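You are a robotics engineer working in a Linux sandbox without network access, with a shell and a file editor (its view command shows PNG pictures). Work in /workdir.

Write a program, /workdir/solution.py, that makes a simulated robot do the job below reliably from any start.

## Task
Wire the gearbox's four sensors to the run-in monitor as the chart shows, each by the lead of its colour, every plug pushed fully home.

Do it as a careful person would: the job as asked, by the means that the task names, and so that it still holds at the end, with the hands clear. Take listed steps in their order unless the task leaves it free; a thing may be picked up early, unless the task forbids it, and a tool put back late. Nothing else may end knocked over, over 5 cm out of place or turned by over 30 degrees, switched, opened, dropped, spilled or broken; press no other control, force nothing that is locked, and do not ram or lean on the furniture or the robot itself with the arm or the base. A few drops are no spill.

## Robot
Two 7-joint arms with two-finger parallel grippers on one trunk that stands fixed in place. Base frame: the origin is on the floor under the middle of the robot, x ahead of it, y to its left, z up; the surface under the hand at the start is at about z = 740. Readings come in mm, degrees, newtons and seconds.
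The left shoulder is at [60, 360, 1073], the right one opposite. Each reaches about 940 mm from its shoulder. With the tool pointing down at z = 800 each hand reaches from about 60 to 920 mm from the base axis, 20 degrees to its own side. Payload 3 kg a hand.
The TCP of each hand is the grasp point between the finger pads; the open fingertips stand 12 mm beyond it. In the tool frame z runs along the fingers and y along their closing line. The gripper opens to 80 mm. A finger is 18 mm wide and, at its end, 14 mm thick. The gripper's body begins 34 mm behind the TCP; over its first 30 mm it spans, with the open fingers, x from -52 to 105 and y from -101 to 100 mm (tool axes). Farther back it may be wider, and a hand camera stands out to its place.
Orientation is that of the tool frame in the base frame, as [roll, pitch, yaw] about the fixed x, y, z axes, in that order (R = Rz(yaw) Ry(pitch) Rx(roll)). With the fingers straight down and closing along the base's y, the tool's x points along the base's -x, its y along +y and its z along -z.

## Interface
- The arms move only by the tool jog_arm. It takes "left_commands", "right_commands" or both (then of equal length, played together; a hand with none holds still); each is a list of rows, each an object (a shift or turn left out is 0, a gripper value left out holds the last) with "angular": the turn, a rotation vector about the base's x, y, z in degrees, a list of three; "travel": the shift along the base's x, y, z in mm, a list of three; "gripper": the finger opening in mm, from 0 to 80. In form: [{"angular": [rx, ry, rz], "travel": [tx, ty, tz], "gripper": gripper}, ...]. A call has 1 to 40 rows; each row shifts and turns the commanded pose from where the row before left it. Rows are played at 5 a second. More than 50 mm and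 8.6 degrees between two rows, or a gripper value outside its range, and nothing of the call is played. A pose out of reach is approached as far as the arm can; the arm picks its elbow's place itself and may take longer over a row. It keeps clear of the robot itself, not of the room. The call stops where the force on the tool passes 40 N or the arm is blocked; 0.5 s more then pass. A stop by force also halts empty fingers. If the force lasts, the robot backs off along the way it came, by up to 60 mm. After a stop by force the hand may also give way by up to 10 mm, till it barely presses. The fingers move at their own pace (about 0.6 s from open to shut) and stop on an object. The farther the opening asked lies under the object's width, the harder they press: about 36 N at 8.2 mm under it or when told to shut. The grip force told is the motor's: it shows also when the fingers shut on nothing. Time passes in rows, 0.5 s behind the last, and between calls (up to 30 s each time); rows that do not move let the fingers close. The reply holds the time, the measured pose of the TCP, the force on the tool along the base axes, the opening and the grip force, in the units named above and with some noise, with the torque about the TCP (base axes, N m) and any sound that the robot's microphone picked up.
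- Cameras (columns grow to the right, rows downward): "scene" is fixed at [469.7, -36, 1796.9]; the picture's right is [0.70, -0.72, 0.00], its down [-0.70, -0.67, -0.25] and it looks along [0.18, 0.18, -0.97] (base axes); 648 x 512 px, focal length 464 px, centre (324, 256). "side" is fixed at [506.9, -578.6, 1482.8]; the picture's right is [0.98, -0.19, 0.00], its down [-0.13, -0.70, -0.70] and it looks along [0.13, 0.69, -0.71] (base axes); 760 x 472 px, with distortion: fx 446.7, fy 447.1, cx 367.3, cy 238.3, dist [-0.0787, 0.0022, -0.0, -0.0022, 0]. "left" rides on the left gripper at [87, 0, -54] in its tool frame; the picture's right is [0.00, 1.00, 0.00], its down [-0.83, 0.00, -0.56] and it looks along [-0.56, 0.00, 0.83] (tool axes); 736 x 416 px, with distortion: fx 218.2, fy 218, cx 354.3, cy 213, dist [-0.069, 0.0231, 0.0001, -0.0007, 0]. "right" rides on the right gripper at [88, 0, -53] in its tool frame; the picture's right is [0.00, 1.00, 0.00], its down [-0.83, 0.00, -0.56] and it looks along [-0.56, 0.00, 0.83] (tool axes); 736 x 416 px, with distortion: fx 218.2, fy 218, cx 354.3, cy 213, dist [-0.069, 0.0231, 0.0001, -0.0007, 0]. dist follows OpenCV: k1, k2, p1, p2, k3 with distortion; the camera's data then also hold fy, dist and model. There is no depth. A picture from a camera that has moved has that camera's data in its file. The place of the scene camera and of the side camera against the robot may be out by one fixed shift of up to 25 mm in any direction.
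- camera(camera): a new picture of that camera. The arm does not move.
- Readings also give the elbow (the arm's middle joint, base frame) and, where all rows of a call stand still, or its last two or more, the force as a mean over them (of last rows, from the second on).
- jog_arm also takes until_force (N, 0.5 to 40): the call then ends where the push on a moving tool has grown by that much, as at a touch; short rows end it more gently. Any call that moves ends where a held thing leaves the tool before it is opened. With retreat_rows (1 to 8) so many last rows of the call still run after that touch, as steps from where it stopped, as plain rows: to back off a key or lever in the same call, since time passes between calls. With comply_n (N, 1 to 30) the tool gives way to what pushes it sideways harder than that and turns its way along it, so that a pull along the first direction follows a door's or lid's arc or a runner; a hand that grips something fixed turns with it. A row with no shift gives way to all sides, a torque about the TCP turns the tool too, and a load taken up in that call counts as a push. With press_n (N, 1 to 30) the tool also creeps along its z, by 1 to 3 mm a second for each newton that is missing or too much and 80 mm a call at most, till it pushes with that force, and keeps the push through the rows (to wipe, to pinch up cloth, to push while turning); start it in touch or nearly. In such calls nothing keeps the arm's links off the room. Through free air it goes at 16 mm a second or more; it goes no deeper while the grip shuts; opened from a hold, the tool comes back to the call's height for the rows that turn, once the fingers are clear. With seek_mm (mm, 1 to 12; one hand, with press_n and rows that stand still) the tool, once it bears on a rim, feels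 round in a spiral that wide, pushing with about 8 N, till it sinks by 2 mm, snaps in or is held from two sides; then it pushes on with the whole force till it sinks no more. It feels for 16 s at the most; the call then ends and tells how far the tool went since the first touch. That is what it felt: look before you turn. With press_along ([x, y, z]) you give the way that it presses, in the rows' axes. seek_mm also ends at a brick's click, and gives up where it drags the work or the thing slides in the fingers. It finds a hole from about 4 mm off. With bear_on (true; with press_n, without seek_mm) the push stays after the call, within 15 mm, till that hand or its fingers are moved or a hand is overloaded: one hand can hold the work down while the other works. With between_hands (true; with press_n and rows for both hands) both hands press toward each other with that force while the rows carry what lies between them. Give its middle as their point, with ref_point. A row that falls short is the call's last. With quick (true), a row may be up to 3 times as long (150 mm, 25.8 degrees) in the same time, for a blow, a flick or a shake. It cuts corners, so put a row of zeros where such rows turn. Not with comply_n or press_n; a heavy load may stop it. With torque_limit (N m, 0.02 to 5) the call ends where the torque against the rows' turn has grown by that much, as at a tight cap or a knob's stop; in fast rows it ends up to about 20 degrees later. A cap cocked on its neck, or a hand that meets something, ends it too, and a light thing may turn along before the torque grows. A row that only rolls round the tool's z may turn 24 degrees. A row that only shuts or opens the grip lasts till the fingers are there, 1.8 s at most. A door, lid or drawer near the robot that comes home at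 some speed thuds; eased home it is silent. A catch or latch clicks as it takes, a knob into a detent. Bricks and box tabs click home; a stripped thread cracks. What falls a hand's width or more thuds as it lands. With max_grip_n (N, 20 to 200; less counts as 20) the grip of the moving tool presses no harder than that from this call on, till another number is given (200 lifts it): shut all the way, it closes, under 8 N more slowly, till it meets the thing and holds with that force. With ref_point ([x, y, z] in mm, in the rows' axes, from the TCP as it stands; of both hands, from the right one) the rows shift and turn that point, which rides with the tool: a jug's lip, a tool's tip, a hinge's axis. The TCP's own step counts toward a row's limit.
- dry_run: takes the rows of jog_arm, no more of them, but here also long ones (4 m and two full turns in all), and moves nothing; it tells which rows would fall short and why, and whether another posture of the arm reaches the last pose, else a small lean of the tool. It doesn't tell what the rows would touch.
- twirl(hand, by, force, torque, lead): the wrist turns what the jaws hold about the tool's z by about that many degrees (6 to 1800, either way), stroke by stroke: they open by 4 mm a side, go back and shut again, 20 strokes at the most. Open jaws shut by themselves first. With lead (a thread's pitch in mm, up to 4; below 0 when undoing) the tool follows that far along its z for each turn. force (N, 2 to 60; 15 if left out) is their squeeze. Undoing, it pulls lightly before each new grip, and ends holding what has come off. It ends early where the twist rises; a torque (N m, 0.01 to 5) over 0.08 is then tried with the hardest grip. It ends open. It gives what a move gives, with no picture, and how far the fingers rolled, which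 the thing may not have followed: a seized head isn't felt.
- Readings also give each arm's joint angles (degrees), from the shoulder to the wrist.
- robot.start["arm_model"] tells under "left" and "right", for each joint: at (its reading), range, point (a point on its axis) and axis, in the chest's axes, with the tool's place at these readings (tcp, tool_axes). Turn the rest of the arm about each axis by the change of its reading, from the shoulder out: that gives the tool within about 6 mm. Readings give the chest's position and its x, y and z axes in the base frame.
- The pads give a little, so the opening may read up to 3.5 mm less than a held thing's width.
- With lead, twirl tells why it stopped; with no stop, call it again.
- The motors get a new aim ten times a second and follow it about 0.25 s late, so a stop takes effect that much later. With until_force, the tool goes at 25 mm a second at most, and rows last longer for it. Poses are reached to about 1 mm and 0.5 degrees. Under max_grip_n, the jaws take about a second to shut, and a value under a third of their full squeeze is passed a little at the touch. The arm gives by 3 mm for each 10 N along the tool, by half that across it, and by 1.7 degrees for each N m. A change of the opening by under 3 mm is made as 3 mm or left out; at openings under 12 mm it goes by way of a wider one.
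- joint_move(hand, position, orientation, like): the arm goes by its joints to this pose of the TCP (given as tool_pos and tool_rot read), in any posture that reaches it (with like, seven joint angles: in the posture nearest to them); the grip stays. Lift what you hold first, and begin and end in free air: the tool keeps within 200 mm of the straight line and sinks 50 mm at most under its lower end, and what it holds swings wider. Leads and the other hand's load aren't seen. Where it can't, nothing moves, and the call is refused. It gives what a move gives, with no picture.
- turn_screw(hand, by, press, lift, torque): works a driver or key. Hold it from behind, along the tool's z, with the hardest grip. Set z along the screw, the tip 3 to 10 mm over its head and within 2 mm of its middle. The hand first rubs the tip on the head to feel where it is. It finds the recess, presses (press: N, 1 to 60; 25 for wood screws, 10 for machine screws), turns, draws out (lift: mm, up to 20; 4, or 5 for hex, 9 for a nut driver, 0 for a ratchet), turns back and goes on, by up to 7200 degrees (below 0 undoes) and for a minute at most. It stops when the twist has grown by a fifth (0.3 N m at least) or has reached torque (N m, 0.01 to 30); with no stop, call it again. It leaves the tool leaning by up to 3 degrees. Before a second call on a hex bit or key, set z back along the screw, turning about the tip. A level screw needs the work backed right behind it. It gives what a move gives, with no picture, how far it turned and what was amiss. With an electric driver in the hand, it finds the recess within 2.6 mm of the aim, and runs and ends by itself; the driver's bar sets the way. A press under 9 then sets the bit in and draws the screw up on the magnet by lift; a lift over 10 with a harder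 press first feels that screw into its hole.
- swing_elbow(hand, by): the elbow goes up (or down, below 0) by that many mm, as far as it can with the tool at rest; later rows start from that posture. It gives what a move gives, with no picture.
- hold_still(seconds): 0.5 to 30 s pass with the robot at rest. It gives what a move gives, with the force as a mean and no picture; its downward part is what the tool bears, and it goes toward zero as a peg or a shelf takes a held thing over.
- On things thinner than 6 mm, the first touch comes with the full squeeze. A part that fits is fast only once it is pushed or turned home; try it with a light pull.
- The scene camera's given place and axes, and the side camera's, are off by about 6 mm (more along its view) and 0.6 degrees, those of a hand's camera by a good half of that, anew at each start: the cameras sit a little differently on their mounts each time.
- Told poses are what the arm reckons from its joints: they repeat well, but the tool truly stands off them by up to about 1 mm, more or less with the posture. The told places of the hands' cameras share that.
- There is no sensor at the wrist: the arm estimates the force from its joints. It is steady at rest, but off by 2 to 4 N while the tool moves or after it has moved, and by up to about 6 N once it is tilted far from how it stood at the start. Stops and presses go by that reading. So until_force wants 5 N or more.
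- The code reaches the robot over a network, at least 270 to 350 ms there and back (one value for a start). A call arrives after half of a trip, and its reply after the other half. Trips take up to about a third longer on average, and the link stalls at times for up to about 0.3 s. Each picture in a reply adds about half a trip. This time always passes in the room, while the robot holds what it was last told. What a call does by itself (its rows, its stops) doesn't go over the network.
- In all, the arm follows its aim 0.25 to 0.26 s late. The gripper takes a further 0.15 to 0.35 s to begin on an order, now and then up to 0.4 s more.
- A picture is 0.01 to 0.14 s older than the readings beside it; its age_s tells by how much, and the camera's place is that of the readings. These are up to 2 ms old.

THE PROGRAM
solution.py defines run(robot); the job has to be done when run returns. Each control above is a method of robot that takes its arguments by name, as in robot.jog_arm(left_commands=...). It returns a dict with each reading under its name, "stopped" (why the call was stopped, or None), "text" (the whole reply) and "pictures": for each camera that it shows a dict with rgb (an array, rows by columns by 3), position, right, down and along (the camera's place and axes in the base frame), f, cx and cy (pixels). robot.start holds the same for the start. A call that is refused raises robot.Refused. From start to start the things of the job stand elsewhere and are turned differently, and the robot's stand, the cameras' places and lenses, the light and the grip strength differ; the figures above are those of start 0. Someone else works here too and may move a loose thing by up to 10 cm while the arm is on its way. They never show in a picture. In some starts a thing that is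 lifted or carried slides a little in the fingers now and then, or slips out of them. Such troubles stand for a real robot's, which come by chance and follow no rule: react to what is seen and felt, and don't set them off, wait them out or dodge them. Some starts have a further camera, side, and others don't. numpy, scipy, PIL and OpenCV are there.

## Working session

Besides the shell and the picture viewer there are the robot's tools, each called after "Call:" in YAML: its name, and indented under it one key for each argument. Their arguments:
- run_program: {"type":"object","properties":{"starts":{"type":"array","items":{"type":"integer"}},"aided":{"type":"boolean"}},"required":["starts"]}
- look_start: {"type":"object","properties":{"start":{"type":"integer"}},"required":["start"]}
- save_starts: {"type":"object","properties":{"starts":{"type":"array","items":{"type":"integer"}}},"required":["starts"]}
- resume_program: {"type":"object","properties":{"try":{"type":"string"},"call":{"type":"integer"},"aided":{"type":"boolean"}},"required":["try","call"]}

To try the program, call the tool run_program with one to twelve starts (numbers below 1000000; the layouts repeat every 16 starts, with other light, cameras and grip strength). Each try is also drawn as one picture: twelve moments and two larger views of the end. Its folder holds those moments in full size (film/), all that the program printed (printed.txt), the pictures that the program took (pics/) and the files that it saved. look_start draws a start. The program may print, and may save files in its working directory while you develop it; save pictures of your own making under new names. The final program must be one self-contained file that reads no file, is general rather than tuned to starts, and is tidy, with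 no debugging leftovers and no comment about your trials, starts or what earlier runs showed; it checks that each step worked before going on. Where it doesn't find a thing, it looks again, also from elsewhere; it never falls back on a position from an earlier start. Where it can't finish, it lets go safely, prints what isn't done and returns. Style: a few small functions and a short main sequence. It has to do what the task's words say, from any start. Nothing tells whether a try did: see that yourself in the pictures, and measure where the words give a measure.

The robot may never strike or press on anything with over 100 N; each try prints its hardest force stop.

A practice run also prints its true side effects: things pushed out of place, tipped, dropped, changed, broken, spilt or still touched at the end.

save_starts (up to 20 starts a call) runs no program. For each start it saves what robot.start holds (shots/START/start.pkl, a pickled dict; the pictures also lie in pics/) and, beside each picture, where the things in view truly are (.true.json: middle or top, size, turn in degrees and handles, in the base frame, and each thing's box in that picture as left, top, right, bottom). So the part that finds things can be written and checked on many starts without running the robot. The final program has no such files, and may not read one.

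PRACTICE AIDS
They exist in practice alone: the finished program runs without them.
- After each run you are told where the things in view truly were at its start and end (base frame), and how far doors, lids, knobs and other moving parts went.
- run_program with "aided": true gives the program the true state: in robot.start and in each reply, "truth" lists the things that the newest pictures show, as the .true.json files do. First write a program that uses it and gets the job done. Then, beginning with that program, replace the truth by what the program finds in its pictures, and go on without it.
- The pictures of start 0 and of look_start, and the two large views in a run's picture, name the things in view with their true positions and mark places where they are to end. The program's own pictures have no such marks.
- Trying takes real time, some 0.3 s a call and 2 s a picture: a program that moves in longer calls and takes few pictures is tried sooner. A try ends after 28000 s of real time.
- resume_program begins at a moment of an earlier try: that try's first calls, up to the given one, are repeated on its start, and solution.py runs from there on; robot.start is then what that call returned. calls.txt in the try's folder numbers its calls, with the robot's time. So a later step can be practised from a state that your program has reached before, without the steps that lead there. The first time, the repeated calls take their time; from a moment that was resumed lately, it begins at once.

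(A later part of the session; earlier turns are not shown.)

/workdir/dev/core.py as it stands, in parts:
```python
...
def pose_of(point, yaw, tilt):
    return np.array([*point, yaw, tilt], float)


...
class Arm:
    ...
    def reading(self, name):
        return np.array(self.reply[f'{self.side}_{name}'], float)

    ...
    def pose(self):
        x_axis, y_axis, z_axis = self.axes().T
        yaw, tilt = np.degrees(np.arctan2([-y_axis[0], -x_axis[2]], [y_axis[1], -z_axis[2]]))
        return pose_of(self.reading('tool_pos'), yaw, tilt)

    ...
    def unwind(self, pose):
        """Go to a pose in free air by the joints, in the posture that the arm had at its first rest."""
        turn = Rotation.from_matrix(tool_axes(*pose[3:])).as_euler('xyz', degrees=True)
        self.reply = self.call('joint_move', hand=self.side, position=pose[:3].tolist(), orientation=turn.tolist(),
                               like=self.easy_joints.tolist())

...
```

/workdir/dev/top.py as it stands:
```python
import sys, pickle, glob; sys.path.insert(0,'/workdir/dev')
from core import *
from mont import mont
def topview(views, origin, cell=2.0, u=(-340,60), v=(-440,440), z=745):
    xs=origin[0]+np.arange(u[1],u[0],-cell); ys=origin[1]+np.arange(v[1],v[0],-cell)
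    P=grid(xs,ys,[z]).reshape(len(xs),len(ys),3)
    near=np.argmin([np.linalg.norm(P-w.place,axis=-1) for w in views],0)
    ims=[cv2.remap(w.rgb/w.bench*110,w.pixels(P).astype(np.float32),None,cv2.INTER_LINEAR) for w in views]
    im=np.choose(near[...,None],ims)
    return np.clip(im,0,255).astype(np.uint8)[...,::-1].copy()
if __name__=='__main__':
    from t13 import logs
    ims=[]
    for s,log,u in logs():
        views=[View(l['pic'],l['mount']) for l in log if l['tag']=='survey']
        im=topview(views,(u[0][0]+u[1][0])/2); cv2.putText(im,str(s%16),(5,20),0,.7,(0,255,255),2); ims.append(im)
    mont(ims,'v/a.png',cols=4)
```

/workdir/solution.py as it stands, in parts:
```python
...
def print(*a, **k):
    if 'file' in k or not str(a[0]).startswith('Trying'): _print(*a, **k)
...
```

Call:
run_program:
  starts: [64,65,66,67,68,69,70,71]
  aided: false

```text
start 64: the program ran to its end; ended at 832 s after 351 calls; force stops 2, the hardest at 44 N; side effects: none; picture: runs/022_start64/film.png
truly, at the start (base frame, mm): red lead middle [574.0, 76.0, 743.0]; red plug middle [614.0, 358.0, 747.0], turned -8.0 degrees; red plug middle [535.0, -205.0, 747.0], turned -8.0 degrees; blue lead middle [611.0, 174.0, 743.0]; blue plug middle [647.0, 457.0, 747.0], turned -7.0 degrees; blue plug middle [576.0, -108.0, 747.0], turned -7.0 degrees; yellow lead middle [493.0, 22.0, 743.0]; yellow plug middle [535.0, 304.0, 747.0], turned -8.0 degrees; yellow plug middle [451.0, -259.0, 747.0], turned -8.0 degrees; green lead middle [463.0, 125.0, 743.0]; green plug middle [496.0, 408.0, 747.0], turned -6.0 degrees; green plug middle [430.0, -158.0, 747.0], turned -6.0 degrees
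truly, at the end (base frame, mm): red lead middle [573.0, 176.0, 759.0]; red plug middle [669.0, 389.0, 785.0], turned -83.0 degrees; red plug middle [670.0, -36.0, 786.0], turned 91.0 degrees; blue lead middle [555.0, 161.0, 760.0]; blue plug middle [670.0, 330.0, 786.0], turned -89.0 degrees; blue plug middle [670.0, 68.0, 786.0], turned 91.0 degrees; yellow lead middle [552.0, 95.0, 759.0]; yellow plug middle [670.0, 270.0, 786.0], turned -90.0 degrees; yellow plug middle [670.0, -88.0, 786.0], turned 91.0 degrees; green lead middle [529.0, 123.0, 759.0]; green plug middle [670.0, 210.0, 786.0], turned -89.0 degrees; green plug middle [670.0, 16.0, 786.0], turned 90.0 degrees
All eight plugs are home.
bg:move gg bm nosnap U rg:move bm bg rm rg ym yg m yg gm

start 65: the program ran to its end; ended at 856 s after 379 calls; force stops 0; side effects: none; picture: runs/022_start65/film.png
truly, at the start (base frame, mm): red lead middle [645.0, 79.0, 743.0]; red plug middle [588.0, 357.0, 747.0], turned 19.0 degrees; red plug middle [671.0, -205.0, 747.0], turned 5.0 degrees; blue lead middle [608.0, 146.0, 743.0]; blue plug middle [641.0, 429.0, 747.0], turned -1.0 degrees; blue plug middle [574.0, -136.0, 747.0], turned -6.0 degrees; yellow lead middle [502.0, 7.0, 743.0]; yellow plug middle [526.0, 291.0, 747.0], turned -4.0 degrees; yellow plug middle [477.0, -277.0, 747.0], turned -5.0 degrees; green lead middle [489.0, 99.0, 743.0]; green plug middle [508.0, 384.0, 747.0], turned -3.0 degrees; green plug middle [469.0, -184.0, 747.0], turned -4.0 degrees
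truly, at the end (base frame, mm): red lead middle [576.0, 125.0, 758.0]; red plug middle [670.0, 340.0, 786.0], turned -90.0 degrees; red plug middle [670.0, -86.0, 786.0], turned 91.0 degrees; blue lead middle [537.0, 162.0, 757.0]; blue plug middle [670.0, 280.0, 786.0], turned -89.0 degrees; blue plug middle [670.0, 18.0, 785.0], turned 93.0 degrees; yellow lead middle [551.0, 42.0, 758.0]; yellow plug middle [669.0, 220.0, 785.0], turned -83.0 degrees; yellow plug middle [670.0, -138.0, 786.0], turned 91.0 degrees; green lead middle [529.0, 66.0, 759.0]; green plug middle [670.0, 160.0, 786.0], turned -89.0 degrees; green plug middle [670.0, -34.0, 786.0], turned 90.0 degrees
All eight plugs are home.
bg:move T bm bg:move rm m gg rm ym yg T gm U yg T yg rg m rg bg

start 66: the program ran to its end; ended at 1250 s after 550 calls; force stops 2, the hardest at 43 N; side effects: none; picture: runs/022_start66/film.png
truly, at the start (base frame, mm): red lead middle [558.0, -93.0, 743.0]; red plug middle [555.0, 189.0, 747.0], turned -1.0 degrees; red plug middle [560.0, -376.0, 747.0], turned 1.0 degrees; blue lead middle [619.0, -8.0, 743.0]; blue plug middle [603.0, 276.0, 747.0], turned 4.0 degrees; blue plug middle [634.0, -293.0, 747.0], turned 4.0 degrees; yellow lead middle [567.0, 86.0, 743.0]; yellow plug middle [597.0, 366.0, 747.0], turned -5.0 degrees; yellow plug middle [528.0, -191.0, 747.0], turned 0.0 degrees; green lead middle [453.0, -119.0, 743.0]; green plug middle [445.0, 166.0, 747.0], turned 2.0 degrees; green plug middle [462.0, -403.0, 747.0], turned 2.0 degrees
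truly, at the end (base frame, mm): red lead middle [577.0, 24.0, 757.0]; red plug middle [670.0, 240.0, 786.0], turned -88.0 degrees; red plug middle [669.0, -186.0, 785.0], turned 91.0 degrees; blue lead middle [603.0, 100.0, 764.0]; blue plug middle [669.0, 181.0, 786.0], turned -92.0 degrees; blue plug middle [670.0, -82.0, 786.0], turned 91.0 degrees; yellow lead middle [573.0, -24.0, 759.0]; yellow plug middle [670.0, 120.0, 787.0], turned -94.0 degrees; yellow plug middle [669.0, -238.0, 785.0], turned -92.0 degrees; green lead middle [535.0, -31.0, 754.0]; green plug middle [669.0, 60.0, 785.0], turned -83.0 degrees; green plug middle [669.0, -134.0, 786.0], turned 93.0 degrees
All eight plugs are home.
bm gg yg rg:move T rg:move T rg:move T rg:move T rg:move T rg:move T rg:drag bg ym rm U gm rg m T T yg:drag rg yg m yg

start 67: the program ran to its end; ended at 754 s after 309 calls; force stops 3, the hardest at 43 N; side effects: none; picture: runs/022_start67/film.png
truly, at the start (base frame, mm): red lead middle [662.0, -1.0, 743.0]; red plug middle [657.0, 284.0, 747.0], turned 2.0 degrees; red plug middle [668.0, -285.0, 747.0], turned 1.0 degrees; blue lead middle [564.0, 0.0, 743.0]; blue plug middle [608.0, 281.0, 747.0], turned -8.0 degrees; blue plug middle [521.0, -281.0, 747.0], turned -8.0 degrees; yellow lead middle [514.0, 6.0, 743.0]; yellow plug middle [622.0, 261.0, 748.0], turned -43.0 degrees; yellow plug middle [455.0, -272.0, 747.0], turned -11.0 degrees; green lead middle [558.0, 181.0, 743.0]; green plug middle [581.0, 465.0, 747.0], turned -4.0 degrees; green plug middle [535.0, -103.0, 747.0], turned -4.0 degrees
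truly, at the end (base frame, mm): red lead middle [624.0, 125.0, 766.0]; red plug middle [720.0, 340.0, 785.0], turned -84.0 degrees; red plug middle [718.0, -86.0, 785.0], turned 95.0 degrees; blue lead middle [597.0, 142.0, 762.0]; blue plug middle [720.0, 280.0, 786.0], turned 89.0 degrees; blue plug middle [720.0, 18.0, 786.0], turned 92.0 degrees; yellow lead middle [600.0, 45.0, 759.0]; yellow plug middle [720.0, 220.0, 786.0], turned -88.0 degrees; yellow plug middle [720.0, -138.0, 786.0], turned 92.0 degrees; green lead middle [606.0, 115.0, 764.0]; green plug middle [720.0, 160.0, 786.0], turned -89.0 degrees; green plug middle [719.0, -34.0, 785.0], turned 93.0 degrees
All eight plugs are home.
rg:move bm gm rm ym bg m yg gg bg rg

start 68: the program ran to its end; ended at 1637 s after 982 calls; force stops 0; side effects: none; picture: runs/022_start68/film.png
truly, at the start (base frame, mm): red lead middle [480.0, -106.0, 743.0]; red plug middle [450.0, 177.0, 747.0], turned 6.0 degrees; red plug middle [509.0, -389.0, 747.0], turned 6.0 degrees; blue lead middle [561.0, -22.0, 743.0]; blue plug middle [521.0, 246.0, 747.0], turned -6.0 degrees; blue plug middle [544.0, -285.0, 747.0], turned -24.0 degrees; yellow lead middle [547.0, 101.0, 743.0]; yellow plug middle [581.0, 383.0, 747.0], turned -7.0 degrees; yellow plug middle [508.0, -181.0, 747.0], turned -7.0 degrees; green lead middle [428.0, -7.0, 743.0]; green plug middle [425.0, 278.0, 747.0], turned 1.0 degrees; green plug middle [431.0, -291.0, 747.0], turned 1.0 degrees
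truly, at the end (base frame, mm): red lead middle [431.0, -26.0, 743.0]; red plug middle [376.0, 250.0, 747.0], turned 2.0 degrees; red plug middle [497.0, -302.0, 747.0], turned 14.0 degrees; blue lead middle [453.0, -1.0, 751.0]; blue plug middle [620.0, 180.0, 786.0], turned -88.0 degrees; blue plug middle [375.0, -267.0, 747.0], turned -1.0 degrees; yellow lead middle [507.0, 62.0, 757.0]; yellow plug middle [620.0, 120.0, 786.0], turned -90.0 degrees; yellow plug middle [504.0, -175.0, 747.0], turned 161.0 degrees; green lead middle [428.0, -7.0, 743.0]; green plug middle [425.0, 278.0, 747.0], turned 1.0 degrees; green plug middle [431.0, -291.0, 747.0], turned 1.0 degrees
Not done, as these are not home: red plug for socket 1 of the gearbox; red plug for socket 3 of the monitor; yellow plug for socket 4 of the monitor; green plug for socket 4 of the gearbox; green plug for socket 2 of the monitor; blue plug for socket 1 of the monitor.
rg:move yg U bg bm m U bm m bm m bm m bm m bm m bm m bm m bm m bm m bm m bm m bm m bm m bm m bm m bm m bm m bm m bm m bm m bm m bm m bm m bm m bm m bm m bm m bm m

start 69: the program ran to its end; ended at 881 s after 393 calls; force stops 1, the hardest at 40 N; side effects: none; picture: runs/022_start69/film.png
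truly, at the start (base frame, mm): red lead middle [680.0, 25.0, 743.0]; red plug middle [664.0, 309.0, 747.0], turned 3.0 degrees; red plug middle [694.0, -259.0, 747.0], turned 3.0 degrees; blue lead middle [633.0, 37.0, 743.0]; blue plug middle [629.0, 319.0, 747.0], turned -1.0 degrees; blue plug middle [632.0, -246.0, 747.0], turned 0.0 degrees; yellow lead middle [584.0, 35.0, 743.0]; yellow plug middle [577.0, 320.0, 747.0], turned 2.0 degrees; yellow plug middle [591.0, -250.0, 747.0], turned 2.0 degrees; green lead middle [647.0, 182.0, 744.0]; green plug middle [680.0, 460.0, 747.0], turned -9.0 degrees; green plug middle [602.0, -95.0, 747.0], turned -7.0 degrees
truly, at the end (base frame, mm): red lead middle [653.0, 109.0, 763.0]; red plug middle [720.0, 340.0, 786.0], turned 90.0 degrees; red plug middle [720.0, -86.0, 786.0], turned 90.0 degrees; blue lead middle [601.0, 122.0, 758.0]; blue plug middle [720.0, 280.0, 785.0], turned -89.0 degrees; blue plug middle [720.0, 18.0, 786.0], turned 90.0 degrees; yellow lead middle [605.0, 53.0, 762.0]; yellow plug middle [720.0, 220.0, 786.0], turned -90.0 degrees; yellow plug middle [720.0, -138.0, 786.0], turned -91.0 degrees; green lead middle [614.0, 129.0, 761.0]; green plug middle [719.0, 160.0, 786.0], turned -89.0 degrees; green plug middle [720.0, -34.0, 786.0], turned -90.0 degrees
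All eight plugs are home.
gg gm rm nosnap ym m rg:move bg:move yg:move U rg m yg rm U bm bg rg ym

start 70: the program ran to its end; ended at 796 s after 371 calls; force stops 0; side effects: none; picture: runs/022_start70/film.png
truly, at the start (base frame, mm): red lead middle [719.0, -28.0, 743.0]; red plug middle [741.0, 255.0, 747.0], turned 2.0 degrees; red plug middle [693.0, -310.0, 747.0], turned 4.0 degrees; blue lead middle [688.0, 66.0, 743.0]; blue plug middle [716.0, 348.0, 747.0], turned -6.0 degrees; blue plug middle [673.0, -218.0, 747.0], turned -2.0 degrees; yellow lead middle [690.0, 69.0, 744.0]; yellow plug middle [654.0, 347.0, 747.0], turned 4.0 degrees; yellow plug middle [735.0, -210.0, 747.0], turned 9.0 degrees; green lead middle [711.0, 195.0, 743.0]; green plug middle [658.0, 469.0, 747.0], turned 11.0 degrees; green plug middle [762.0, -77.0, 747.0], turned -11.0 degrees
truly, at the end (base frame, mm): red lead middle [692.0, 106.0, 766.0]; red plug middle [770.0, 340.0, 786.0], turned -90.0 degrees; red plug middle [770.0, -86.0, 786.0], turned 89.0 degrees; blue lead middle [660.0, 107.0, 758.0]; blue plug middle [770.0, 280.0, 786.0], turned 90.0 degrees; blue plug middle [770.0, 18.0, 786.0], turned 91.0 degrees; yellow lead middle [661.0, 64.0, 757.0]; yellow plug middle [770.0, 220.0, 786.0], turned -89.0 degrees; yellow plug middle [770.0, -138.0, 786.0], turned 91.0 degrees; green lead middle [656.0, 99.0, 758.0]; green plug middle [770.0, 160.0, 786.0], turned -90.0 degrees; green plug middle [770.0, -34.0, 786.0], turned -93.0 degrees
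All eight plugs are home.
gm:drag gm ym rm yg T bm rg:move yg m yg gg bg T bg T bg rg

start 71: the program ran to its end; ended at 1170 s after 598 calls; force stops 0; side effects: none; picture: runs/022_start71/film.png
truly, at the start (base frame, mm): red lead middle [774.0, 85.0, 743.0]; red plug middle [752.0, 369.0, 747.0], turned 5.0 degrees; red plug middle [795.0, -199.0, 747.0], turned 5.0 degrees; blue lead middle [683.0, 98.0, 743.0]; blue plug middle [725.0, 376.0, 747.0], turned -10.0 degrees; blue plug middle [663.0, -185.0, 747.0], turned -5.0 degrees; yellow lead middle [694.0, 253.0, 743.0]; yellow plug middle [632.0, 530.0, 747.0], turned 13.0 degrees; yellow plug middle [757.0, -25.0, 747.0], turned 13.0 degrees; green lead middle [552.0, 232.0, 743.0]; green plug middle [495.0, 511.0, 747.0], turned 12.0 degrees; green plug middle [610.0, -46.0, 747.0], turned 12.0 degrees
truly, at the end (base frame, mm): red lead middle [745.0, 136.0, 754.0]; red plug middle [748.0, 380.0, 747.0], turned 12.0 degrees; red plug middle [770.0, 14.0, 786.0], turned 90.0 degrees; blue lead middle [691.0, 192.0, 763.0]; blue plug middle [770.0, 380.0, 785.0], turned -89.0 degrees; blue plug middle [770.0, 118.0, 786.0], turned 88.0 degrees; yellow lead middle [679.0, 173.0, 760.0]; yellow plug middle [769.0, 320.0, 785.0], turned 83.0 degrees; yellow plug middle [769.0, -38.0, 787.0], turned -87.0 degrees; green lead middle [632.0, 170.0, 756.0]; green plug middle [770.0, 260.0, 786.0], turned -88.0 degrees; green plug middle [770.0, 66.0, 786.0], turned 91.0 degrees
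Not done, as these are not home: red plug for socket 1 of the gearbox.
T ym:move rm m rm bm gg gm yg rg:drag T rg:drag T rg:drag T rg:drag T ym bg T T T T T T T T T T T T T T T T T T T
```

```bash
cd /workdir && cat dev/det.sh; head -60 runs/022_start68/detail.txt | cut -c1-230; echo ======; grep -v '^   grasp\|hold' runs/022_start71/detail.txt | cut -c1-230 | sed -n 1,110p
```

```text
#!/bin/sh
# compact view of a detail log: drops uneventful lines
for r in "$@"; do echo "== $r"; grep -v "ready pic\|seek.*heard: snap\|grasp (.*, [0-5]\.[0-9])$\|hold .* True" /workdir/runs/$r/detail.txt | cut -c1-215; done
   chart [('red', 0), ('red', 2), ('yellow', 2), ('yellow', 3), ('green', 3), ('green', 1), ('blue', 1), ('blue', 0)] [-43.2  -6.7  54.9 130.3   8.6  65.8   6.5]
t=72.4 pic15 rg[-184,26]96 rm[-127,232]-83 yg[-53,234]83 ym[-129,21]-97 gg[-209,128]90 gm[-205,133]-88 bg[-113,96]76 bm[-94,126]-116
  -> move rg
   grasp ([-11.0, 0.0, 7.65449273936192, 0.0, 20.0], 12.0)
   hold [11.   0.  -8.1] True 12.9
   laid [-260,89] [756.9  90.2  19.9]
t=123.2 pic18 rg[-258,100]91 rm[-139,145]-77 yg[-53,234]82 ym[-128,22]-97 gg[-209,129]91 gm[-205,133]-87 bg[-112,97]76 bm[-94,126]-115
  -> plug yg
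   grasp ([-11.0, 0.0, 7.65449273936192, 0.0, 20.0], 0.3)
   hold [11.   0.  -7.3] True 12.9
     jog l 174.4 seek [610.5 120.3 794.3  -0.1  18.9] [-3.1 -1.2  2.2] 12.9 ['went [7.5, 0.1, 0.3]', 'heard: snap', 'stopped in row 5: sank']
   unwind left [4, -4, 9, 131, 3, 65, 11] [-85, 22, 101, 130, -19, 68, 29] None
t=194.6 pic21 rg[-257,100]92 rm[-139,144]-77 ym[-144,8]-104 gg[-208,128]90 gm[-205,133]-88 bg[-112,97]76 bm[-94,126]-115
  -> plug bg
   grasp ([-11.0, 0.0, 7.65449273936192, 0.0, 20.0], 0.0)
   hold [11.   0.  -7.8] True 12.9
     jog l 235.5 seek [610.5 180.3 794.4  -0.1  18.7] [-0.4 -0.4 -1.1] 12.9 ['went [7.1, 0.1, 0.2]', 'heard: snap', 'stopped in row 5: sank']
t=251.3 pic24 rg[-257,100]90 rm[-139,144]-77 ym[-132,14]-111 gg[-209,128]90 gm[-205,133]-88 bm[-93,126]-112
  -> plug bm
   grasp ([-3.0, 0.0, 9.3, 0.0, 0.0], 13.8)
   hold [  3.    0.  -10.1] False 12.5
   laid [-260,97] [758.8 -90.   -0.4]
   unwind right [27, -4, -15, 131, 1, 65, 11] [-86, 25, 102, 130, -22, 69, 30] None
t=310.8 pic27 rg[-258,100]91 rm[-139,144]-78 ym[-133,16]-108 gg[-209,128]90 gm[-205,133]-89 bm[-265,111]-103
  -> plug bm
   grasp ([-3.0, 0.0, 7.65449273936192, 180.0, 20.0], 15.8)
   hold [-3.  0. -8.] False 12.9
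   laid [-260,97] [756.1  89.8  19.9]
t=358.7 pic30 rg[-258,100]90 rm[-139,145]-78 ym[-133,15]-109 gg[-209,129]90 gm[-205,134]-89 bm[-264,114]-100
  -> plug bm
   grasp ([-3.0, 0.0, 7.65449273936192, 180.0, 20.0], 15.8)
   hold [-3.   0.  -7.9] False 12.9
   laid [-260,97] [756.1  90.2  19.9]
t=406.2 pic33 rg[-258,101]91 rm[-139,144]-78 ym[-133,15]-109 gg[-209,128]90 gm[-205,133]-89 bm[-263,113]-96
  -> plug bm
   grasp ([-3.0, 0.0, 7.65449273936192, 180.0, 20.0], 15.8)
   hold [-3.   0.  -7.7] False 12.9
   laid [-260,97] [755.9  89.9  20.3]
t=453.7 pic36 rg[-258,100]91 rm[-139,144]-77 ym[-133,15]-109 gg[-209,128]91 gm[-205,133]-90 bm[-263,113]-96
  -> plug bm
   grasp ([-3.0, 0.0, 7.65449273936192, 180.0, 20.0], 15.8)
   hold [-3.  0. -8.] False 12.9
   laid [-260,98] [756.3  90.   19.9]
t=501.4 pic39 rg[-258,100]92 rm[-139,144]-77 ym[-133,15]-110 gg[-209,128]91 gm[-205,133]-90 bm[-263,113]-96
  -> plug bm
   grasp ([-3.0, 0.0, 7.65449273936192, 180.0, 20.0], 15.8)
   hold [-3.   0.  -7.8] False 12.9
   laid [-259,97] [755.6  90.4  19.6]
t=548.8 pic42 rg[-258,100]91 rm[-139,145]-78 ym[-132,16]-109 gg[-209,128]91 gm[-205,133]-90 bm[-261,112]-95
  -> plug bm
   grasp ([-3.0, 0.0, 7.65449273936192, 180.0, 20.0], 15.8)
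   hold [-3.   0.  -7.3] False 12.9
   laid [-259,97] [755.5  90.   19.9]
t=595.7 pic45 rg[-258,100]91 rm[-139,145]-77 ym[-132,15]-110 gg[-208,129]89 gm[-205,133]-88 bm[-261,113]-95
  -> plug bm
   grasp ([-3.0, 0.0, 7.65449273936192, 180.0, 20.0], 15.8)
   hold [-3.   0.  -7.7] False 12.9
   laid [-260,97] [755.9  89.9  20. ]
t=643.2 pic48 rg[-258,100]91 rm[-139,144]-78 ym[-132,15]-109 gg[-209,128]90 gm[-205,133]-88 bm[-262,110]-91
  -> plug bm
======
   TROUBLE the sockets of the gearbox are not seen
   chart [('red', 0), ('red', 2), ('yellow', 2), ('yellow', 3), ('green', 3), ('green', 1), ('blue', 1), ('blue', 0)] [-43.9  25.3  41.7  98.4 -17.9  75.5   3.3]
t=78.9 pic17 rg[-35,18]94 rm[10,242]-87 yg[-156,181]101 ym[-28,68]-75 gg[-292,162]102 gm[-174,87]-79 bg[-62,26]80 bm[-122,227]-95
  -> move ym
   laid [-230,39] [756.3 -89.6  29.9]
t=135.9 pic20 rg[-35,19]93 rm[11,243]-85 yg[-148,152]104 ym[-243,83]-111 gg[-292,162]102 gm[-174,87]-77 bg[-72,14]63 bm[-121,227]-95
  -> plug rm
   laid [-160,150] [756.6 -90.1  19.8]
t=191.1 pic23 rg[-35,27]101 rm[-166,170]-103 yg[-148,152]103 ym[-243,83]-111 gg[-292,162]102 gm[-174,87]-79 bg[-72,14]64 bm[-121,227]-96
  -> plug rm
     jog r 234.9 seek [760.   14.8 795.5  -0.7  28.1] [ 0.  -2.9  0.2] 12.8 ['went [7.3, 0.3, 0.3]', 'heard: snap', 'stopped in row 5: sank']
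t=250.1 pic26 rg[-42,26]103 yg[-148,152]104 ym[-243,83]-111 gg[-293,162]102 gm[-174,87]-78 bg[-73,14]64 bm[-121,227]-95
  -> plug bm
     jog r 299.9 seek [758.6 118.8 794.1  -0.6  28.5] [-1.3 -3.3  0.6] 12.8 ['went [7.0, 0.5, 0.4]', 'heard: snap', 'stopped in row 5: sank']
t=314.8 pic29 rg[-42,27]104 yg[-148,152]103 ym[-243,83]-112 gg[-293,162]101 gm[-174,87]-79 bg[-76,23]46
  -> plug gg
     jog l 365.7 seek [758.5 260.7 793.6  -0.1  17.8] [-2.5  1.5  1.5] 12.8 ['went [6.3, 0.2, 1.1]', 'heard: snap', 'stopped in row 5: sank']
t=381.1 pic32 rg[-41,27]104 yg[-148,153]103 ym[-244,84]-111 gm[-174,88]-86 bg[-75,23]46
  -> plug gm
     jog r 424.1 seek [758.8  66.5 794.3  -0.1  29.1] [2.1 0.  1. ] 12.8 ['went [7.0, 0.0, -0.1]', 'heard: snap', 'stopped in row 5: sank']
t=439.1 pic35 rg[-41,27]104 yg[-140,154]102 ym[-237,88]-132 bg[-75,23]45
  -> plug yg
     jog l 483.8 seek [759.2 320.8 794.4   0.2  17.6] [0.4 1.3 0.4] 12.8 ['went [6.2, 0.1, 1.0]', 'heard: snap', 'stopped in row 5: sank']
t=499.0 pic38 rg[-42,27]104 ym[-253,90]-122 bg[-74,28]41
  -> drag rg
   TROUBLE the red cord is nowhere free to be taken
   inspect pic40 rm:-1.6 yg:-0.7 gg:-0.2 gm:-1.4 bm:-2.1
t=524.0 pic42 rg[-42,26]104 ym[-251,88]-121 bg[-74,29]41
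  -> drag rg
   TROUBLE the red cord is nowhere free to be taken
   inspect pic44 rm:-1.8 yg:-0.4 gg:0.2 gm:-1.3 bm:-2.1
t=548.7 pic46 rg[-42,27]106 ym[-253,90]-121 bg[-74,28]41
  -> drag rg
   cord right [702.4   7.3 755.2   6.3  20. ] 491 26
   inspect pic48 rm:-1.4 yg:-0.8 gg:-0.3 gm:-1.0 bm:-1.5
t=593.6 pic50 rg[-42,27]104 ym[-253,90]-123 bg[-74,28]41
  -> drag rg
   TROUBLE the red cord is nowhere free to be taken
   inspect pic52 rm:-1.4 yg:-0.5 gg:-0.2 gm:-1.1 bm:-1.7
t=618.5 pic54 rg[-41,26]103 ym[-251,88]-121 bg[-74,29]40
  -> plug ym
     jog r 662.9 seek [762.5 -37.2 796.3  -0.3  27.5] [ 3.4 -2.2 -2. ] 13.0 ['went [7.3, 0.5, 0.9]', 'heard: snap', 'stopped in row 5: sank']
t=676.9 pic57 rg[-41,26]105 bg[-74,30]52
  -> plug bg
     jog l 712.1 seek [756.7 380.6 794.7   0.2  18.3] [-1.6  1.   2.9] 12.5 ['went [6.9, 0.0, 0.9]', 'heard: snap', 'stopped in row 5: sank']
t=726.6 pic60 rg[-39,27]100
   TROUBLE no loose plug is seen where a hand can take it
   inspect pic62 rm:-2.2 yg:0.6 ym:-1.8 gg:-0.0 gm:-1.5 bg:-0.2 bm:-2.2
t=751.1 pic64 rg[-40,29]102
   TROUBLE no loose plug is seen where a hand can take it
   inspect pic66 rm:-2.1 yg:0.6 ym:-1.8 gg:0.2 gm:-1.5 bg:0.0 bm:-2.2
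t=773.3 pic68 rg[-40,29]97
   TROUBLE no loose plug is seen where a hand can take it
   inspect pic70 rm:-1.5 yg:0.5 ym:-1.3 gg:-0.1 gm:-1.1 bg:-0.2 bm:-1.9
t=798.1 pic72 rg[-40,28]102
   TROUBLE no loose plug is seen where a hand can take it
   inspect pic74 rm:-2.0 yg:0.4 ym:-1.8 gg:-0.1 gm:-1.6 bg:-0.2 bm:-2.3
t=821.9 pic76 rg[-40,29]101
   TROUBLE no loose plug is seen where a hand can take it
   inspect pic78 rm:-1.9 yg:0.6 ym:-1.5 gg:0.3 gm:-1.4 bg:0.0 bm:-2.3
t=843.8 pic80 rg[-40,29]99
   TROUBLE no loose plug is seen where a hand can take it
   inspect pic82 rm:-1.6 yg:0.4 ym:-1.7 gg:-0.1 gm:-1.3 bg:-0.2 bm:-1.9
t=868.5 pic84 rg[-39,28]102
   TROUBLE no loose plug is seen where a hand can take it
   inspect pic86 rm:-2.4 yg:0.4 ym:-1.8 gg:-0.2 gm:-1.6 bg:-0.2 bm:-2.2
t=892.5 pic88 rg[-40,29]103
   TROUBLE no loose plug is seen where a hand can take it
   inspect pic90 rm:-1.7 yg:0.6 ym:-1.7 gg:0.1 gm:-1.1 bg:0.1 bm:-1.9
t=914.5 pic92 rg[-40,29]100
   TROUBLE no loose plug is seen where a hand can take it
   inspect pic94 rm:-1.7 yg:0.3 ym:-1.8 gg:-0.2 gm:-1.3 bg:-0.2 bm:-1.5
t=939.1 pic96 rg[-39,28]101
   TROUBLE no loose plug is seen where a hand can take it
   inspect pic98 rm:-2.2 yg:0.5 ym:-1.9 gg:-0.1 gm:-1.6 bg:-0.2 bm:-2.3
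t=963.1 pic100 rg[-40,29]101
   TROUBLE no loose plug is seen where a hand can take it
   inspect pic102 rm:-2.0 yg:0.1 ym:-2.1 gg:-0.4 gm:-1.6 bg:-0.4 bm:-2.2
t=985.4 pic104 rg[-40,29]100
   TROUBLE no loose plug is seen where a hand can take it
   inspect pic106 rm:-1.5 yg:0.4 ym:-2.8 gg:-0.1 gm:-1.1 bg:-0.2 bm:-1.7
t=1010.4 pic108 rg[-40,28]101
   TROUBLE no loose plug is seen where a hand can take it
   inspect pic110 rm:-2.3 yg:0.5 ym:-2.1 gg:-0.1 gm:-1.7 bg:-0.2 bm:-2.4
t=1034.4 pic112 rg[-40,29]101
   TROUBLE no loose plug is seen where a hand can take it
   inspect pic114 rm:-2.1 yg:0.2 ym:-1.9 gg:-0.4 gm:-1.4 bg:-0.4 bm:-2.4
t=1056.5 pic116 rg[-40,29]100
   TROUBLE no loose plug is seen where a hand can take it
   inspect pic118 rm:-1.5 yg:0.3 ym:-1.6 gg:-0.2 gm:-1.3 bg:-0.2 bm:-2.1
t=1081.5 pic120 rg[-40,28]102
   TROUBLE no loose plug is seen where a hand can take it
   inspect pic122 rm:-2.2 yg:0.3 ym:-1.9 gg:0.1 gm:-1.6 bg:-0.2 bm:-2.1
t=1105.6 pic124 rg[-40,29]103
   TROUBLE no loose plug is seen where a hand can take it
   inspect pic126 rm:-1.8 yg:0.2 ym:-1.7 gg:-0.1 gm:-1.3 bg:-0.3 bm:-2.1
t=1127.8 pic128 rg[-40,29]98
   TROUBLE no loose plug is seen where a hand can take it
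   inspect pic130 rm:-1.5 yg:0.2 ym:-1.5 gg:-0.4 gm:-1.2 bg:-0.5 bm:-2.0
t=1152.8 pic132 rg[-39,28]101
   TROUBLE no loose plug is seen where a hand can take it
   inspect pic134 rm:-2.1 yg:0.4 ym:-1.7 gg:-0.1 gm:-1.4 bg:-0.2 bm:-1.9
```

```bash
cd /workdir; sh dev/det.sh 022_start66 | head -70; cat dev/seq.py; cat dev/t16.py
```

```text
== 022_start66
   chart [('red', 0), ('red', 2), ('yellow', 2), ('yellow', 3), ('green', 3), ('green', 1), ('blue', 1), ('blue', 0)] [-38.9   6.2  51.7 121.   -2.   66.8  14.2]
t=70.4 pic15 rg[-131,39]89 rm[-125,217]-89 yg[-90,218]85 ym[-157,30]-90 gg[-242,15]92 gm[-223,243]-89 bg[-84,127]91 bm[-51,134]-87
  -> plug bm
   grasp ([-9.0, 0.0, 8.192304845413265, 70.0, 30.0], 6.3)
t=133.3 pic18 rg[-131,40]90 rm[-125,220]-83 yg[-90,218]85 ym[-157,30]-91 gg[-242,16]91 gm[-223,244]-89 bg[-92,81]94
  -> plug gg
t=195.9 pic21 rg[-131,40]90 rm[-125,220]-83 yg[-90,218]85 ym[-157,30]-90 gm[-223,242]-89 bg[-92,81]93
  -> plug yg
t=264.0 pic24 rg[-131,41]88 rm[-125,220]-83 ym[-169,31]-89 gm[-223,242]-89 bg[-92,81]92
  -> move rg
   grasp ([-3.0, 0.0, 9.3, 0.0, 0.0], 18.4)
     jog l 283.1 10 [556.4 186.8 764.6  87.6  -0. ] [ 0.6 -1.5  3.3] 24.1 ['stopped in row 7: force rose']
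   TROUBLE the left fingers do not get down to their grasp
   inspect pic27 yg:-0.6 gg:-0.3 bm:-0.8
t=311.1 pic29 rg[-132,39]85 rm[-126,221]-84 ym[-170,51]-94 gm[-223,242]-89 bg[-92,80]92
  -> move rg
   grasp ([-3.0, 0.0, 9.3, 20.0, 0.0], 24.2)
   hold [ 3.   0.  -9.7] False 13.4
     jog l 341.5 12 [552.  196.8 799.9 102.1  -0.1] [ 6.3 -5.1 -1. ] 13.0 ['stopped in row 1: force rose']
   TROUBLE the left arm stopped in row 1 (left hand): the force on the tool changed by as much as was asked; the commande
   inspect pic32 yg:-0.3 gg:-0.2 bm:-1.2
t=375.8 pic34 rg[-125,39]93 rm[-126,215]-84 ym[-175,42]-90 gm[-223,241]-89 bg[-90,87]101
  -> move rg
   grasp ([-3.0, 0.0, 9.3, -20.0, 0.0], 36.0)
   hold [  3.    0.  -12.3] False 17.4
     jog l 403.1 12 [557.7 192.4 799.9  79.1  -0.6] [ 5.  -4.9  0.2] 16.8 ['stopped in row 1: force rose']
   TROUBLE the left arm stopped in row 1 (left hand): the force on the tool changed by as much as was asked; the commande
   inspect pic37 yg:0.3 gg:-0.4 bm:-1.3
t=435.1 pic39 rg[-122,38]65 rm[-127,210]-84 ym[-176,35]-91 gm[-223,242]-89 bg[-89,90]106
  -> move rg
   grasp ([-3.0, 0.0, 9.3, -50.0, 0.0], 42.2)
   hold [ 3.   0.  -8.9] False 12.6
     jog l 462.2 12 [544.2 212.9 800.4  56.8  -0. ] [ 3.1 -3.2  0.5] 12.6 ['stopped in row 7: force rose']
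   TROUBLE the left arm stopped in row 7 (left hand): the force on the tool changed by as much as was asked; the commande
   inspect pic42 yg:-0.1 gg:-0.3 bm:-0.8
t=495.8 pic44 rg[-117,45]38 rm[-128,179]-79 ym[-174,16]-87 gm[-223,242]-89 bg[-88,89]105
  -> move rg
   grasp ([-3.0, 0.0, 9.3, 160.0, 0.0], 48.7)
   hold [ -3.    0.  -10.3] False 15.5
     jog l 525.4 12 [ 558.7  204.7  801.5 -139.    -0.1] [ 5.8 -5.1 -1.4] 12.8 ['stopped in row 5: force rose']
   TROUBLE the left arm stopped in row 5 (left hand): the force on the tool changed by as much as was asked; the commande
   inspect pic47 yg:0.7 gg:-0.1 bm:-0.8
t=561.1 pic49 rg[-104,59]43 rm[-127,172]-84 ym[-170,19]-87 gm[-223,241]-89 bg[-87,93]104
  -> move rg
   grasp ([-3.0, 0.0, 9.3, 200.0, 0.0], 56.8)
     jog l 581.7 10 [ 579.1  206.5  757.1 -108.9   10. ] [ 0.3 -0.1  3.1] 38.0 ['stopped in row 7: force rose']
   hold [-3.   0.  -9.8] False 14.5
     jog l 589.6 12 [ 564.   214.6  800.2 -102.7    9.8] [ 3.9 -5.3 -1.1] 14.3 ['stopped in row 2: force rose']
   TROUBLE the left arm stopped in row 2 (left hand): the force on the tool changed by as much as was asked; the commande
   inspect pic52 yg:0.6 gg:-0.3 bm:-1.2
t=623.3 pic54 rg[-101,60]56 rm[-128,176]-84 ym[-176,18]-86 gm[-223,241]-89 bg[-86,96]99
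  -> drag rg
   grasp ([-40.0, 0.0, 7.65449273936192, 0.0, 20.0], 22.0)
   cord right [ 550.8 -135.6  755.   100.6   20. ] 398 33
   dragged [array([ 394.8, -208.2,  769.2,   49.9,   20.1])]
t=670.4 pic56 rg[-121,-37]74 rm[-179,181]-20 ym[-176,18]-88 gm[-223,242]-89 bg[-78,99]85
  -> plug bg
t=732.5 pic59 rg[-148,-28]91 rm[-178,178]-19 ym[-176,18]-87 gm[-223,240]-89
  -> plug ym
t=790.5 pic62 rg[-147,-27]88 rm[-178,178]-20 gm[-223,240]-89
  -> plug rm
     jog r 843.5 seek [ 655.3 -188.2  793.     2.9   28.9] [-0.7 -0.4 -2.3] 12.8 ['went [4.0, -1.9, -0.2]', 'stopped in row 5: sank']
     jog r 846.5 36 [ 659.  -187.8  792.9    2.8   28.6] [-3.9  1.6  2. ] 12.8 ['heard: snap', 'stopped in row 11: force rose']
   unwind right [89, 40, -90, 118, 40, 80, -18] [-37, 6, 49, 121, -2, 67, 13] None
t=867.5 pic65 rg[-147,-27]90 gm[-223,240]-89
  -> plug gm
     jog r 926.3 seek [ 653.8 -134.6  791.8    0.7   30.7] [-2.3  0.8 -0.3] 12.8 ['went [2.9, -0.5, -2.0]', 'stopped in row 5: sank']
     jog r 929.2 36 [ 654.7 -134.1  791.7    0.6   30. ] [-5.8 -3.   2. ] 12.8 ['stopped in row 10: force rose']
     jog r 931.2 36 [ 655.3 -134.1  790.7    0.6   29. ] [-4.9  1.3  1.6] 12.8 ['stopped in row 6: force passed its limit at 43 N (the readings are from after the stop)']
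import sys, pickle, glob; sys.path.insert(0,'/workdir/dev')
from top import *
RIG={0:(685,300),1:(685,250),2:(685,150),3:(735,250),4:(635,150),5:(735,250),6:(785,250),7:(785,350),8:(585,150),9:(685,250),10:(685,300),11:(635,250),12:(635,300),13:(685,150),14:(785,200),15:(635,200)}
def seq(run,last=99,first=0):
    s=int(run.split('start')[1]); x,y=RIG[s%16]
    log=pickle.load(open(f'/workdir/runs/{run}/log.pkl','rb')); S=[l for l in log if l['tag']=='survey']; ims=[]
    for a,b in list(zip(S[::2],S[1::2]))[first:last]:
        im=topview([View(l['pic'],l['mount']) for l in (a,b)],np.array([x,y-155]),u=(-340,40)); cv2.putText(im,f"{s}:{a['n']}",(5,185),0,.5,(0,255,255),1); ims.append(im)
    return ims
if __name__=='__main__':
    ims=[]
    for a in sys.argv[1:]:
        run,*r=a.split(':'); i=seq(run,*[int(k) for k in r]); ims+=i+[i[0]*0]*(-len(i)%4)
    mont(ims,'/workdir/v/a.png',cols=4)
import sys, pickle, glob, time; sys.path.insert(0,'dev')
from core import *
from t13 import logs
np.set_printoptions(suppress=True,precision=0,linewidth=200)
class A:
    def __init__(s,side): s.side=side
def setup(u):
    units=new_units()
    for a,b in zip(units,u): a.origin,a.yaw=b
    posts=list(zip((A('left'),A('right')),units)); ends=[]
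    for colour, sockets in {'red': (0, 2), 'blue': (1, 0), 'yellow': (2, 3), 'green': (3, 1)}.items():
        first, second = (End(colour, arm, unit, index) for (arm, unit), index in zip(posts, sockets))
        first.partner, second.partner = second, first
        ends += [first, second]
    return posts,ends
nm=lambda x:x.colour[0]+x.unit.name[0]
if __name__=='__main__':
  for s,log,u in logs():
    posts,ends=setup(u)
    views=[View(l['pic'],l['mount']) for l in log if l['tag']=='survey']
    t0=time.time(); site=Site(ends); fits=[]; low=1
    for c in COLOURS:
        P=find_plugs(site,views,ends,c); fits+=[round(float(p.fit),2) for p in P[2:]]; low=min([low]+[p.fit for p in P[:2]])
        for e,p in zip([e for e in ends if e.colour==c],sorted(P[:2],key=lambda p:-p.centre[1])): e.plug=p
    t1=time.time(); e,act=next_step(site,ends); t2=time.time()
    out=[f"{nm(x)}:{effort(site,ends,x):.0f}" for x in ends]
    plan=[]
    for k in range(12):
        if not any(x.state=='loose' for x in ends): break
        st=Site(ends); st.cords=site.cords
        e,act=next_step(st,ends); plan.append(nm(e)+('' if act=='plug' else ':'+act))
        if act=='plug': e.state='home'; e.plug=None
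        elif act=='move':
            pose=free_places(st,ends,e,Hold(np.array([0,0,0.]),20))[0] if 0 else free_places(st,ends,e,Hold(np.array([0,0,-8.]),20))[0]
            was=e.plug.centre
            e.plug=Plug(pose[:3]-[0,0,8],pose[3]); e.moves+=1; r=lambda p:((p-e.unit.origin)[:2]*[1,OUTWARD[e.arm.side]]).astype(int).tolist(); plan[-1]+=f'{r(was)}>{r(pose[:3])}'.replace(' ','')
        else: e.plug=Plug(e.plug.centre+[-35,-50*OUTWARD[e.arm.side],0],e.plug.heading-25*OUTWARD[e.arm.side]); e.drags+=1
    print(s%16,round(t1-t0,1),round(t2-t1,1),round(low,2),fits,' '.join(out),'\n    ',' '.join(plan))
```

```bash
cd /workdir && python3 dev/seq.py 022_start66:12 022_start71:8
```

```text
(no output)
```

View /workdir/v/a.png

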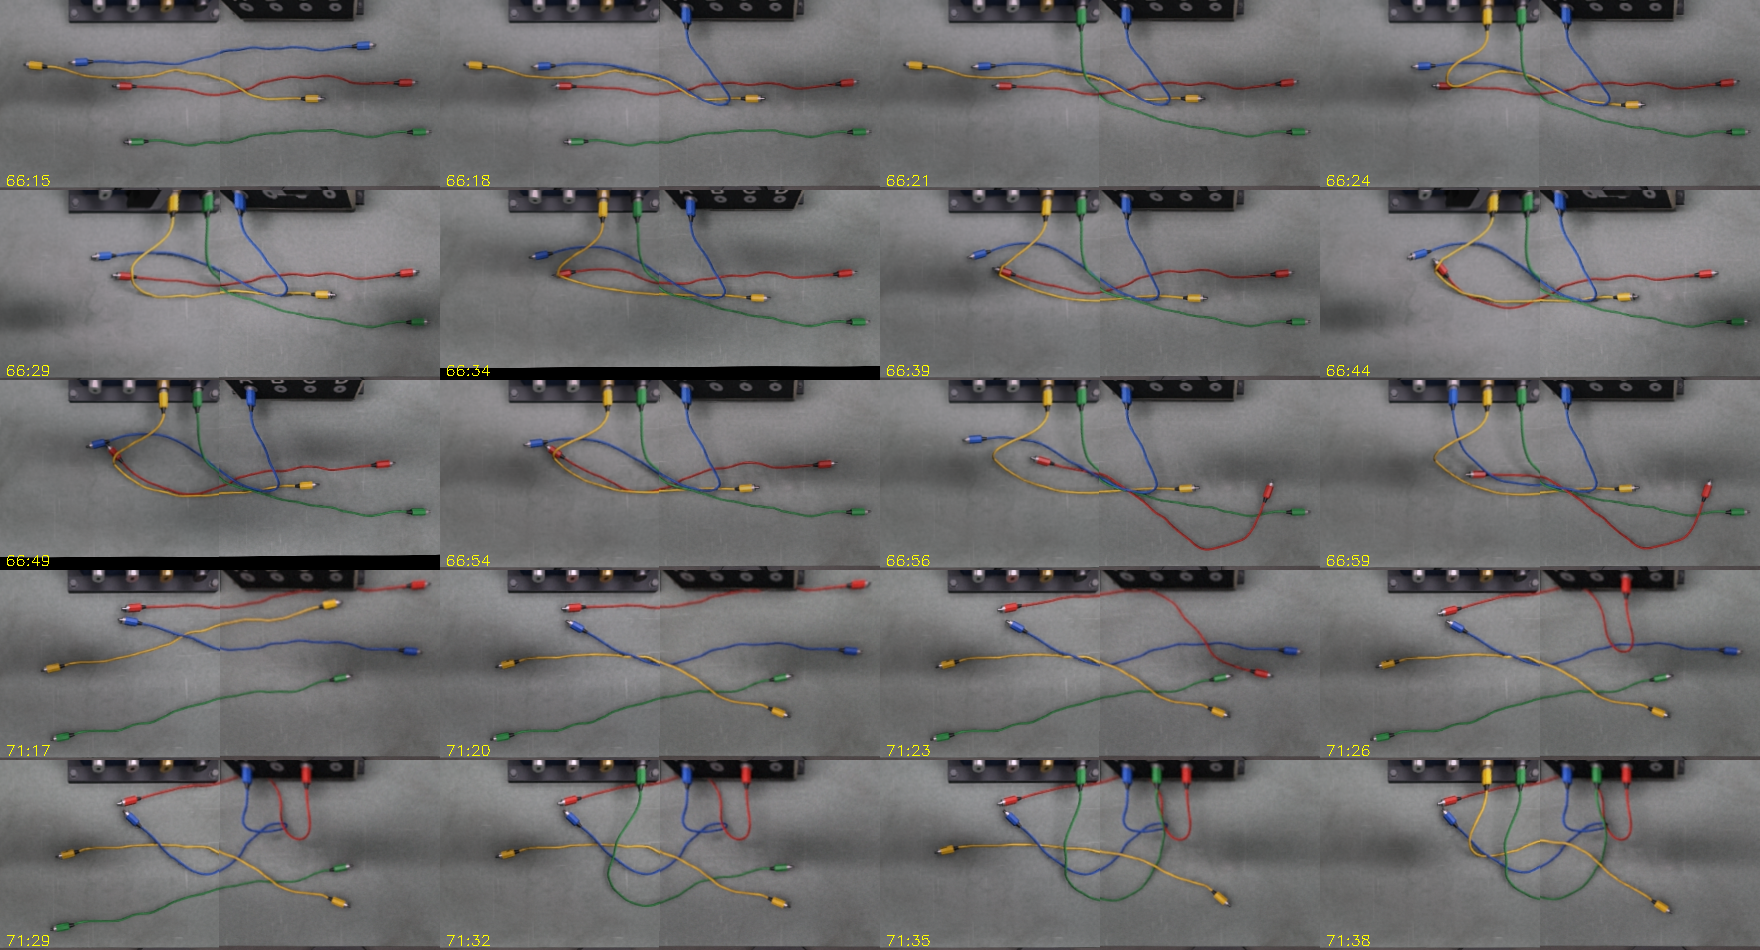

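```bash
cd /workdir && awk '$0 ~ /./' runs/022_start68/calls.txt | sed -n 135,175p | cut -c1-150
```

```text
135 300.8 s jog_arm
136 304.7 s jog_arm
137 306.2 s jog_arm
138 310.8 s joint_move
139 311.2 s camera
140 311.8 s camera
141 317.2 s jog_arm
142 317.6 s dry_run
143 318.1 s dry_run
144 318.5 s dry_run
145 318.9 s dry_run
146 319.3 s dry_run
147 319.8 s dry_run
148 320.2 s dry_run
149 320.6 s dry_run
150 321.0 s dry_run
151 325.6 s jog_arm
152 327.1 s jog_arm
153 327.5 s camera
154 329.4 s jog_arm
155 332.3 s jog_arm
156 334.7 s jog_arm
157 336.6 s jog_arm
158 337.4 s dry_run
159 339.8 s jog_arm
160 341.5 s jog_arm
161 343.1 s jog_arm
162 345.8 s jog_arm
163 347.5 s jog_arm
164 350.0 s jog_arm
165 351.5 s jog_arm
166 353.3 s jog_arm
167 357.2 s jog_arm
168 358.7 s jog_arm
169 359.1 s camera
170 359.7 s camera
171 365.1 s jog_arm
172 365.6 s dry_run
173 365.9 s dry_run
174 366.3 s dry_run
175 366.7 s dry_run
```

```bash
cd /workdir && cat dev/core.py > solution.py && cat >> solution.py <<'E'

def run(robot):
    arm = Arm(robot, 'right')
    def probe(tag):
        print(tag, arm.reading('joint angles').round().tolist())
        for x in (375, 405, 435):
          for y in (-260, -160):
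            out = []
            for yaw in (-60, -75, -90, -105, -120):
                goal = pose_of([x, y, 756], yaw, 30)
                rows = arm.rows([pose_of([x, y, 830], yaw, 30), goal], 45, 8)
                t = robot.dry_run(right_commands=rows)['text']
                out.append('.' if 'fall short' not in t else 'X')
                if 'fall short' in t and out.count('X') == 1 and x == 375: print('    ', yaw, t[:420].replace('\n', ' '))
            print('  ', x, y, ''.join(out))
    probe('as is')
    for like in ([0, 0, 0, 130, 0, 65, 0], [60, 20, -60, 130, 0, 65, 0]):
        arm.easy_joints = np.array(like, float); arm.unwind(arm.pose())
        probe('like')
E
```

```text
(no output)
```

Call:
resume_program:
  try: "022_start68"
  call: 141

```text
start 68: the program ran to its end; ended at 361 s after 92 calls; force stops 0; side effects: none; picture: runs/023_start68/film.png
truly, at the start (base frame, mm): red lead middle [480.0, -106.0, 743.0]; red plug middle [450.0, 177.0, 747.0], turned 6.0 degrees; red plug middle [509.0, -389.0, 747.0], turned 6.0 degrees; blue lead middle [561.0, -22.0, 743.0]; blue plug middle [521.0, 246.0, 747.0], turned -6.0 degrees; blue plug middle [544.0, -285.0, 747.0], turned -24.0 degrees; yellow lead middle [547.0, 101.0, 743.0]; yellow plug middle [581.0, 383.0, 747.0], turned -7.0 degrees; yellow plug middle [508.0, -181.0, 747.0], turned -7.0 degrees; green lead middle [428.0, -7.0, 743.0]; green plug middle [425.0, 278.0, 747.0], turned 1.0 degrees; green plug middle [431.0, -291.0, 747.0], turned 1.0 degrees
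truly, at the end (base frame, mm): red lead middle [431.0, -26.0, 743.0]; red plug middle [376.0, 250.0, 747.0], turned 2.0 degrees; red plug middle [497.0, -302.0, 747.0], turned 14.0 degrees; blue lead middle [470.0, -9.0, 750.0]; blue plug middle [620.0, 180.0, 786.0], turned -89.0 degrees; blue plug middle [372.0, -268.0, 747.0], turned -12.0 degrees; yellow lead middle [514.0, 64.0, 758.0]; yellow plug middle [620.0, 120.0, 786.0], turned -90.0 degrees; yellow plug middle [504.0, -175.0, 747.0], turned 162.0 degrees; green lead middle [428.0, -7.0, 743.0]; green plug middle [425.0, 278.0, 747.0], turned 1.0 degrees; green plug middle [431.0, -291.0, 747.0], turned 1.0 degrees
as is [-86.0, 25.0, 102.0, 130.0, -22.0, 69.0, 30.0]
     -60 right hand would fall short: row 9, 10, 11, 12 (row 9: joint 3, 7 at its end (1 is at the shoulder); short by 23.0 mm and 8.0 degrees; another posture of the arm reaches the last pose)
   375 -260 XXXXX
     -60 right hand would fall short: row 8, 9, 10, 11 (row 8: joint 7 at its end (1 is at the shoulder); short by 9.0 mm and 3.0 degrees; another posture of the arm reaches the last pose)
   375 -160 XXXXX
   405 -260 XXXXX
   405 -160 ..XXX
   435 -260 ...XX
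   435 -160 .....
like [-2.0, -4.0, 13.0, 131.0, 4.0, 65.0, 9.0]
   375 -260 .....
   375 -160 .....
   405 -260 .....
   405 -160 .....
   435 -260 .....
   435 -160 .....
like [53.0, -6.0, -41.0, 131.0, -1.0, 65.0, 13.0]
   375 -260 .....
   375 -160 .....
   405 -260 .....
   405 -160 .....
   435 -260 .....
   435 -160 .....
```

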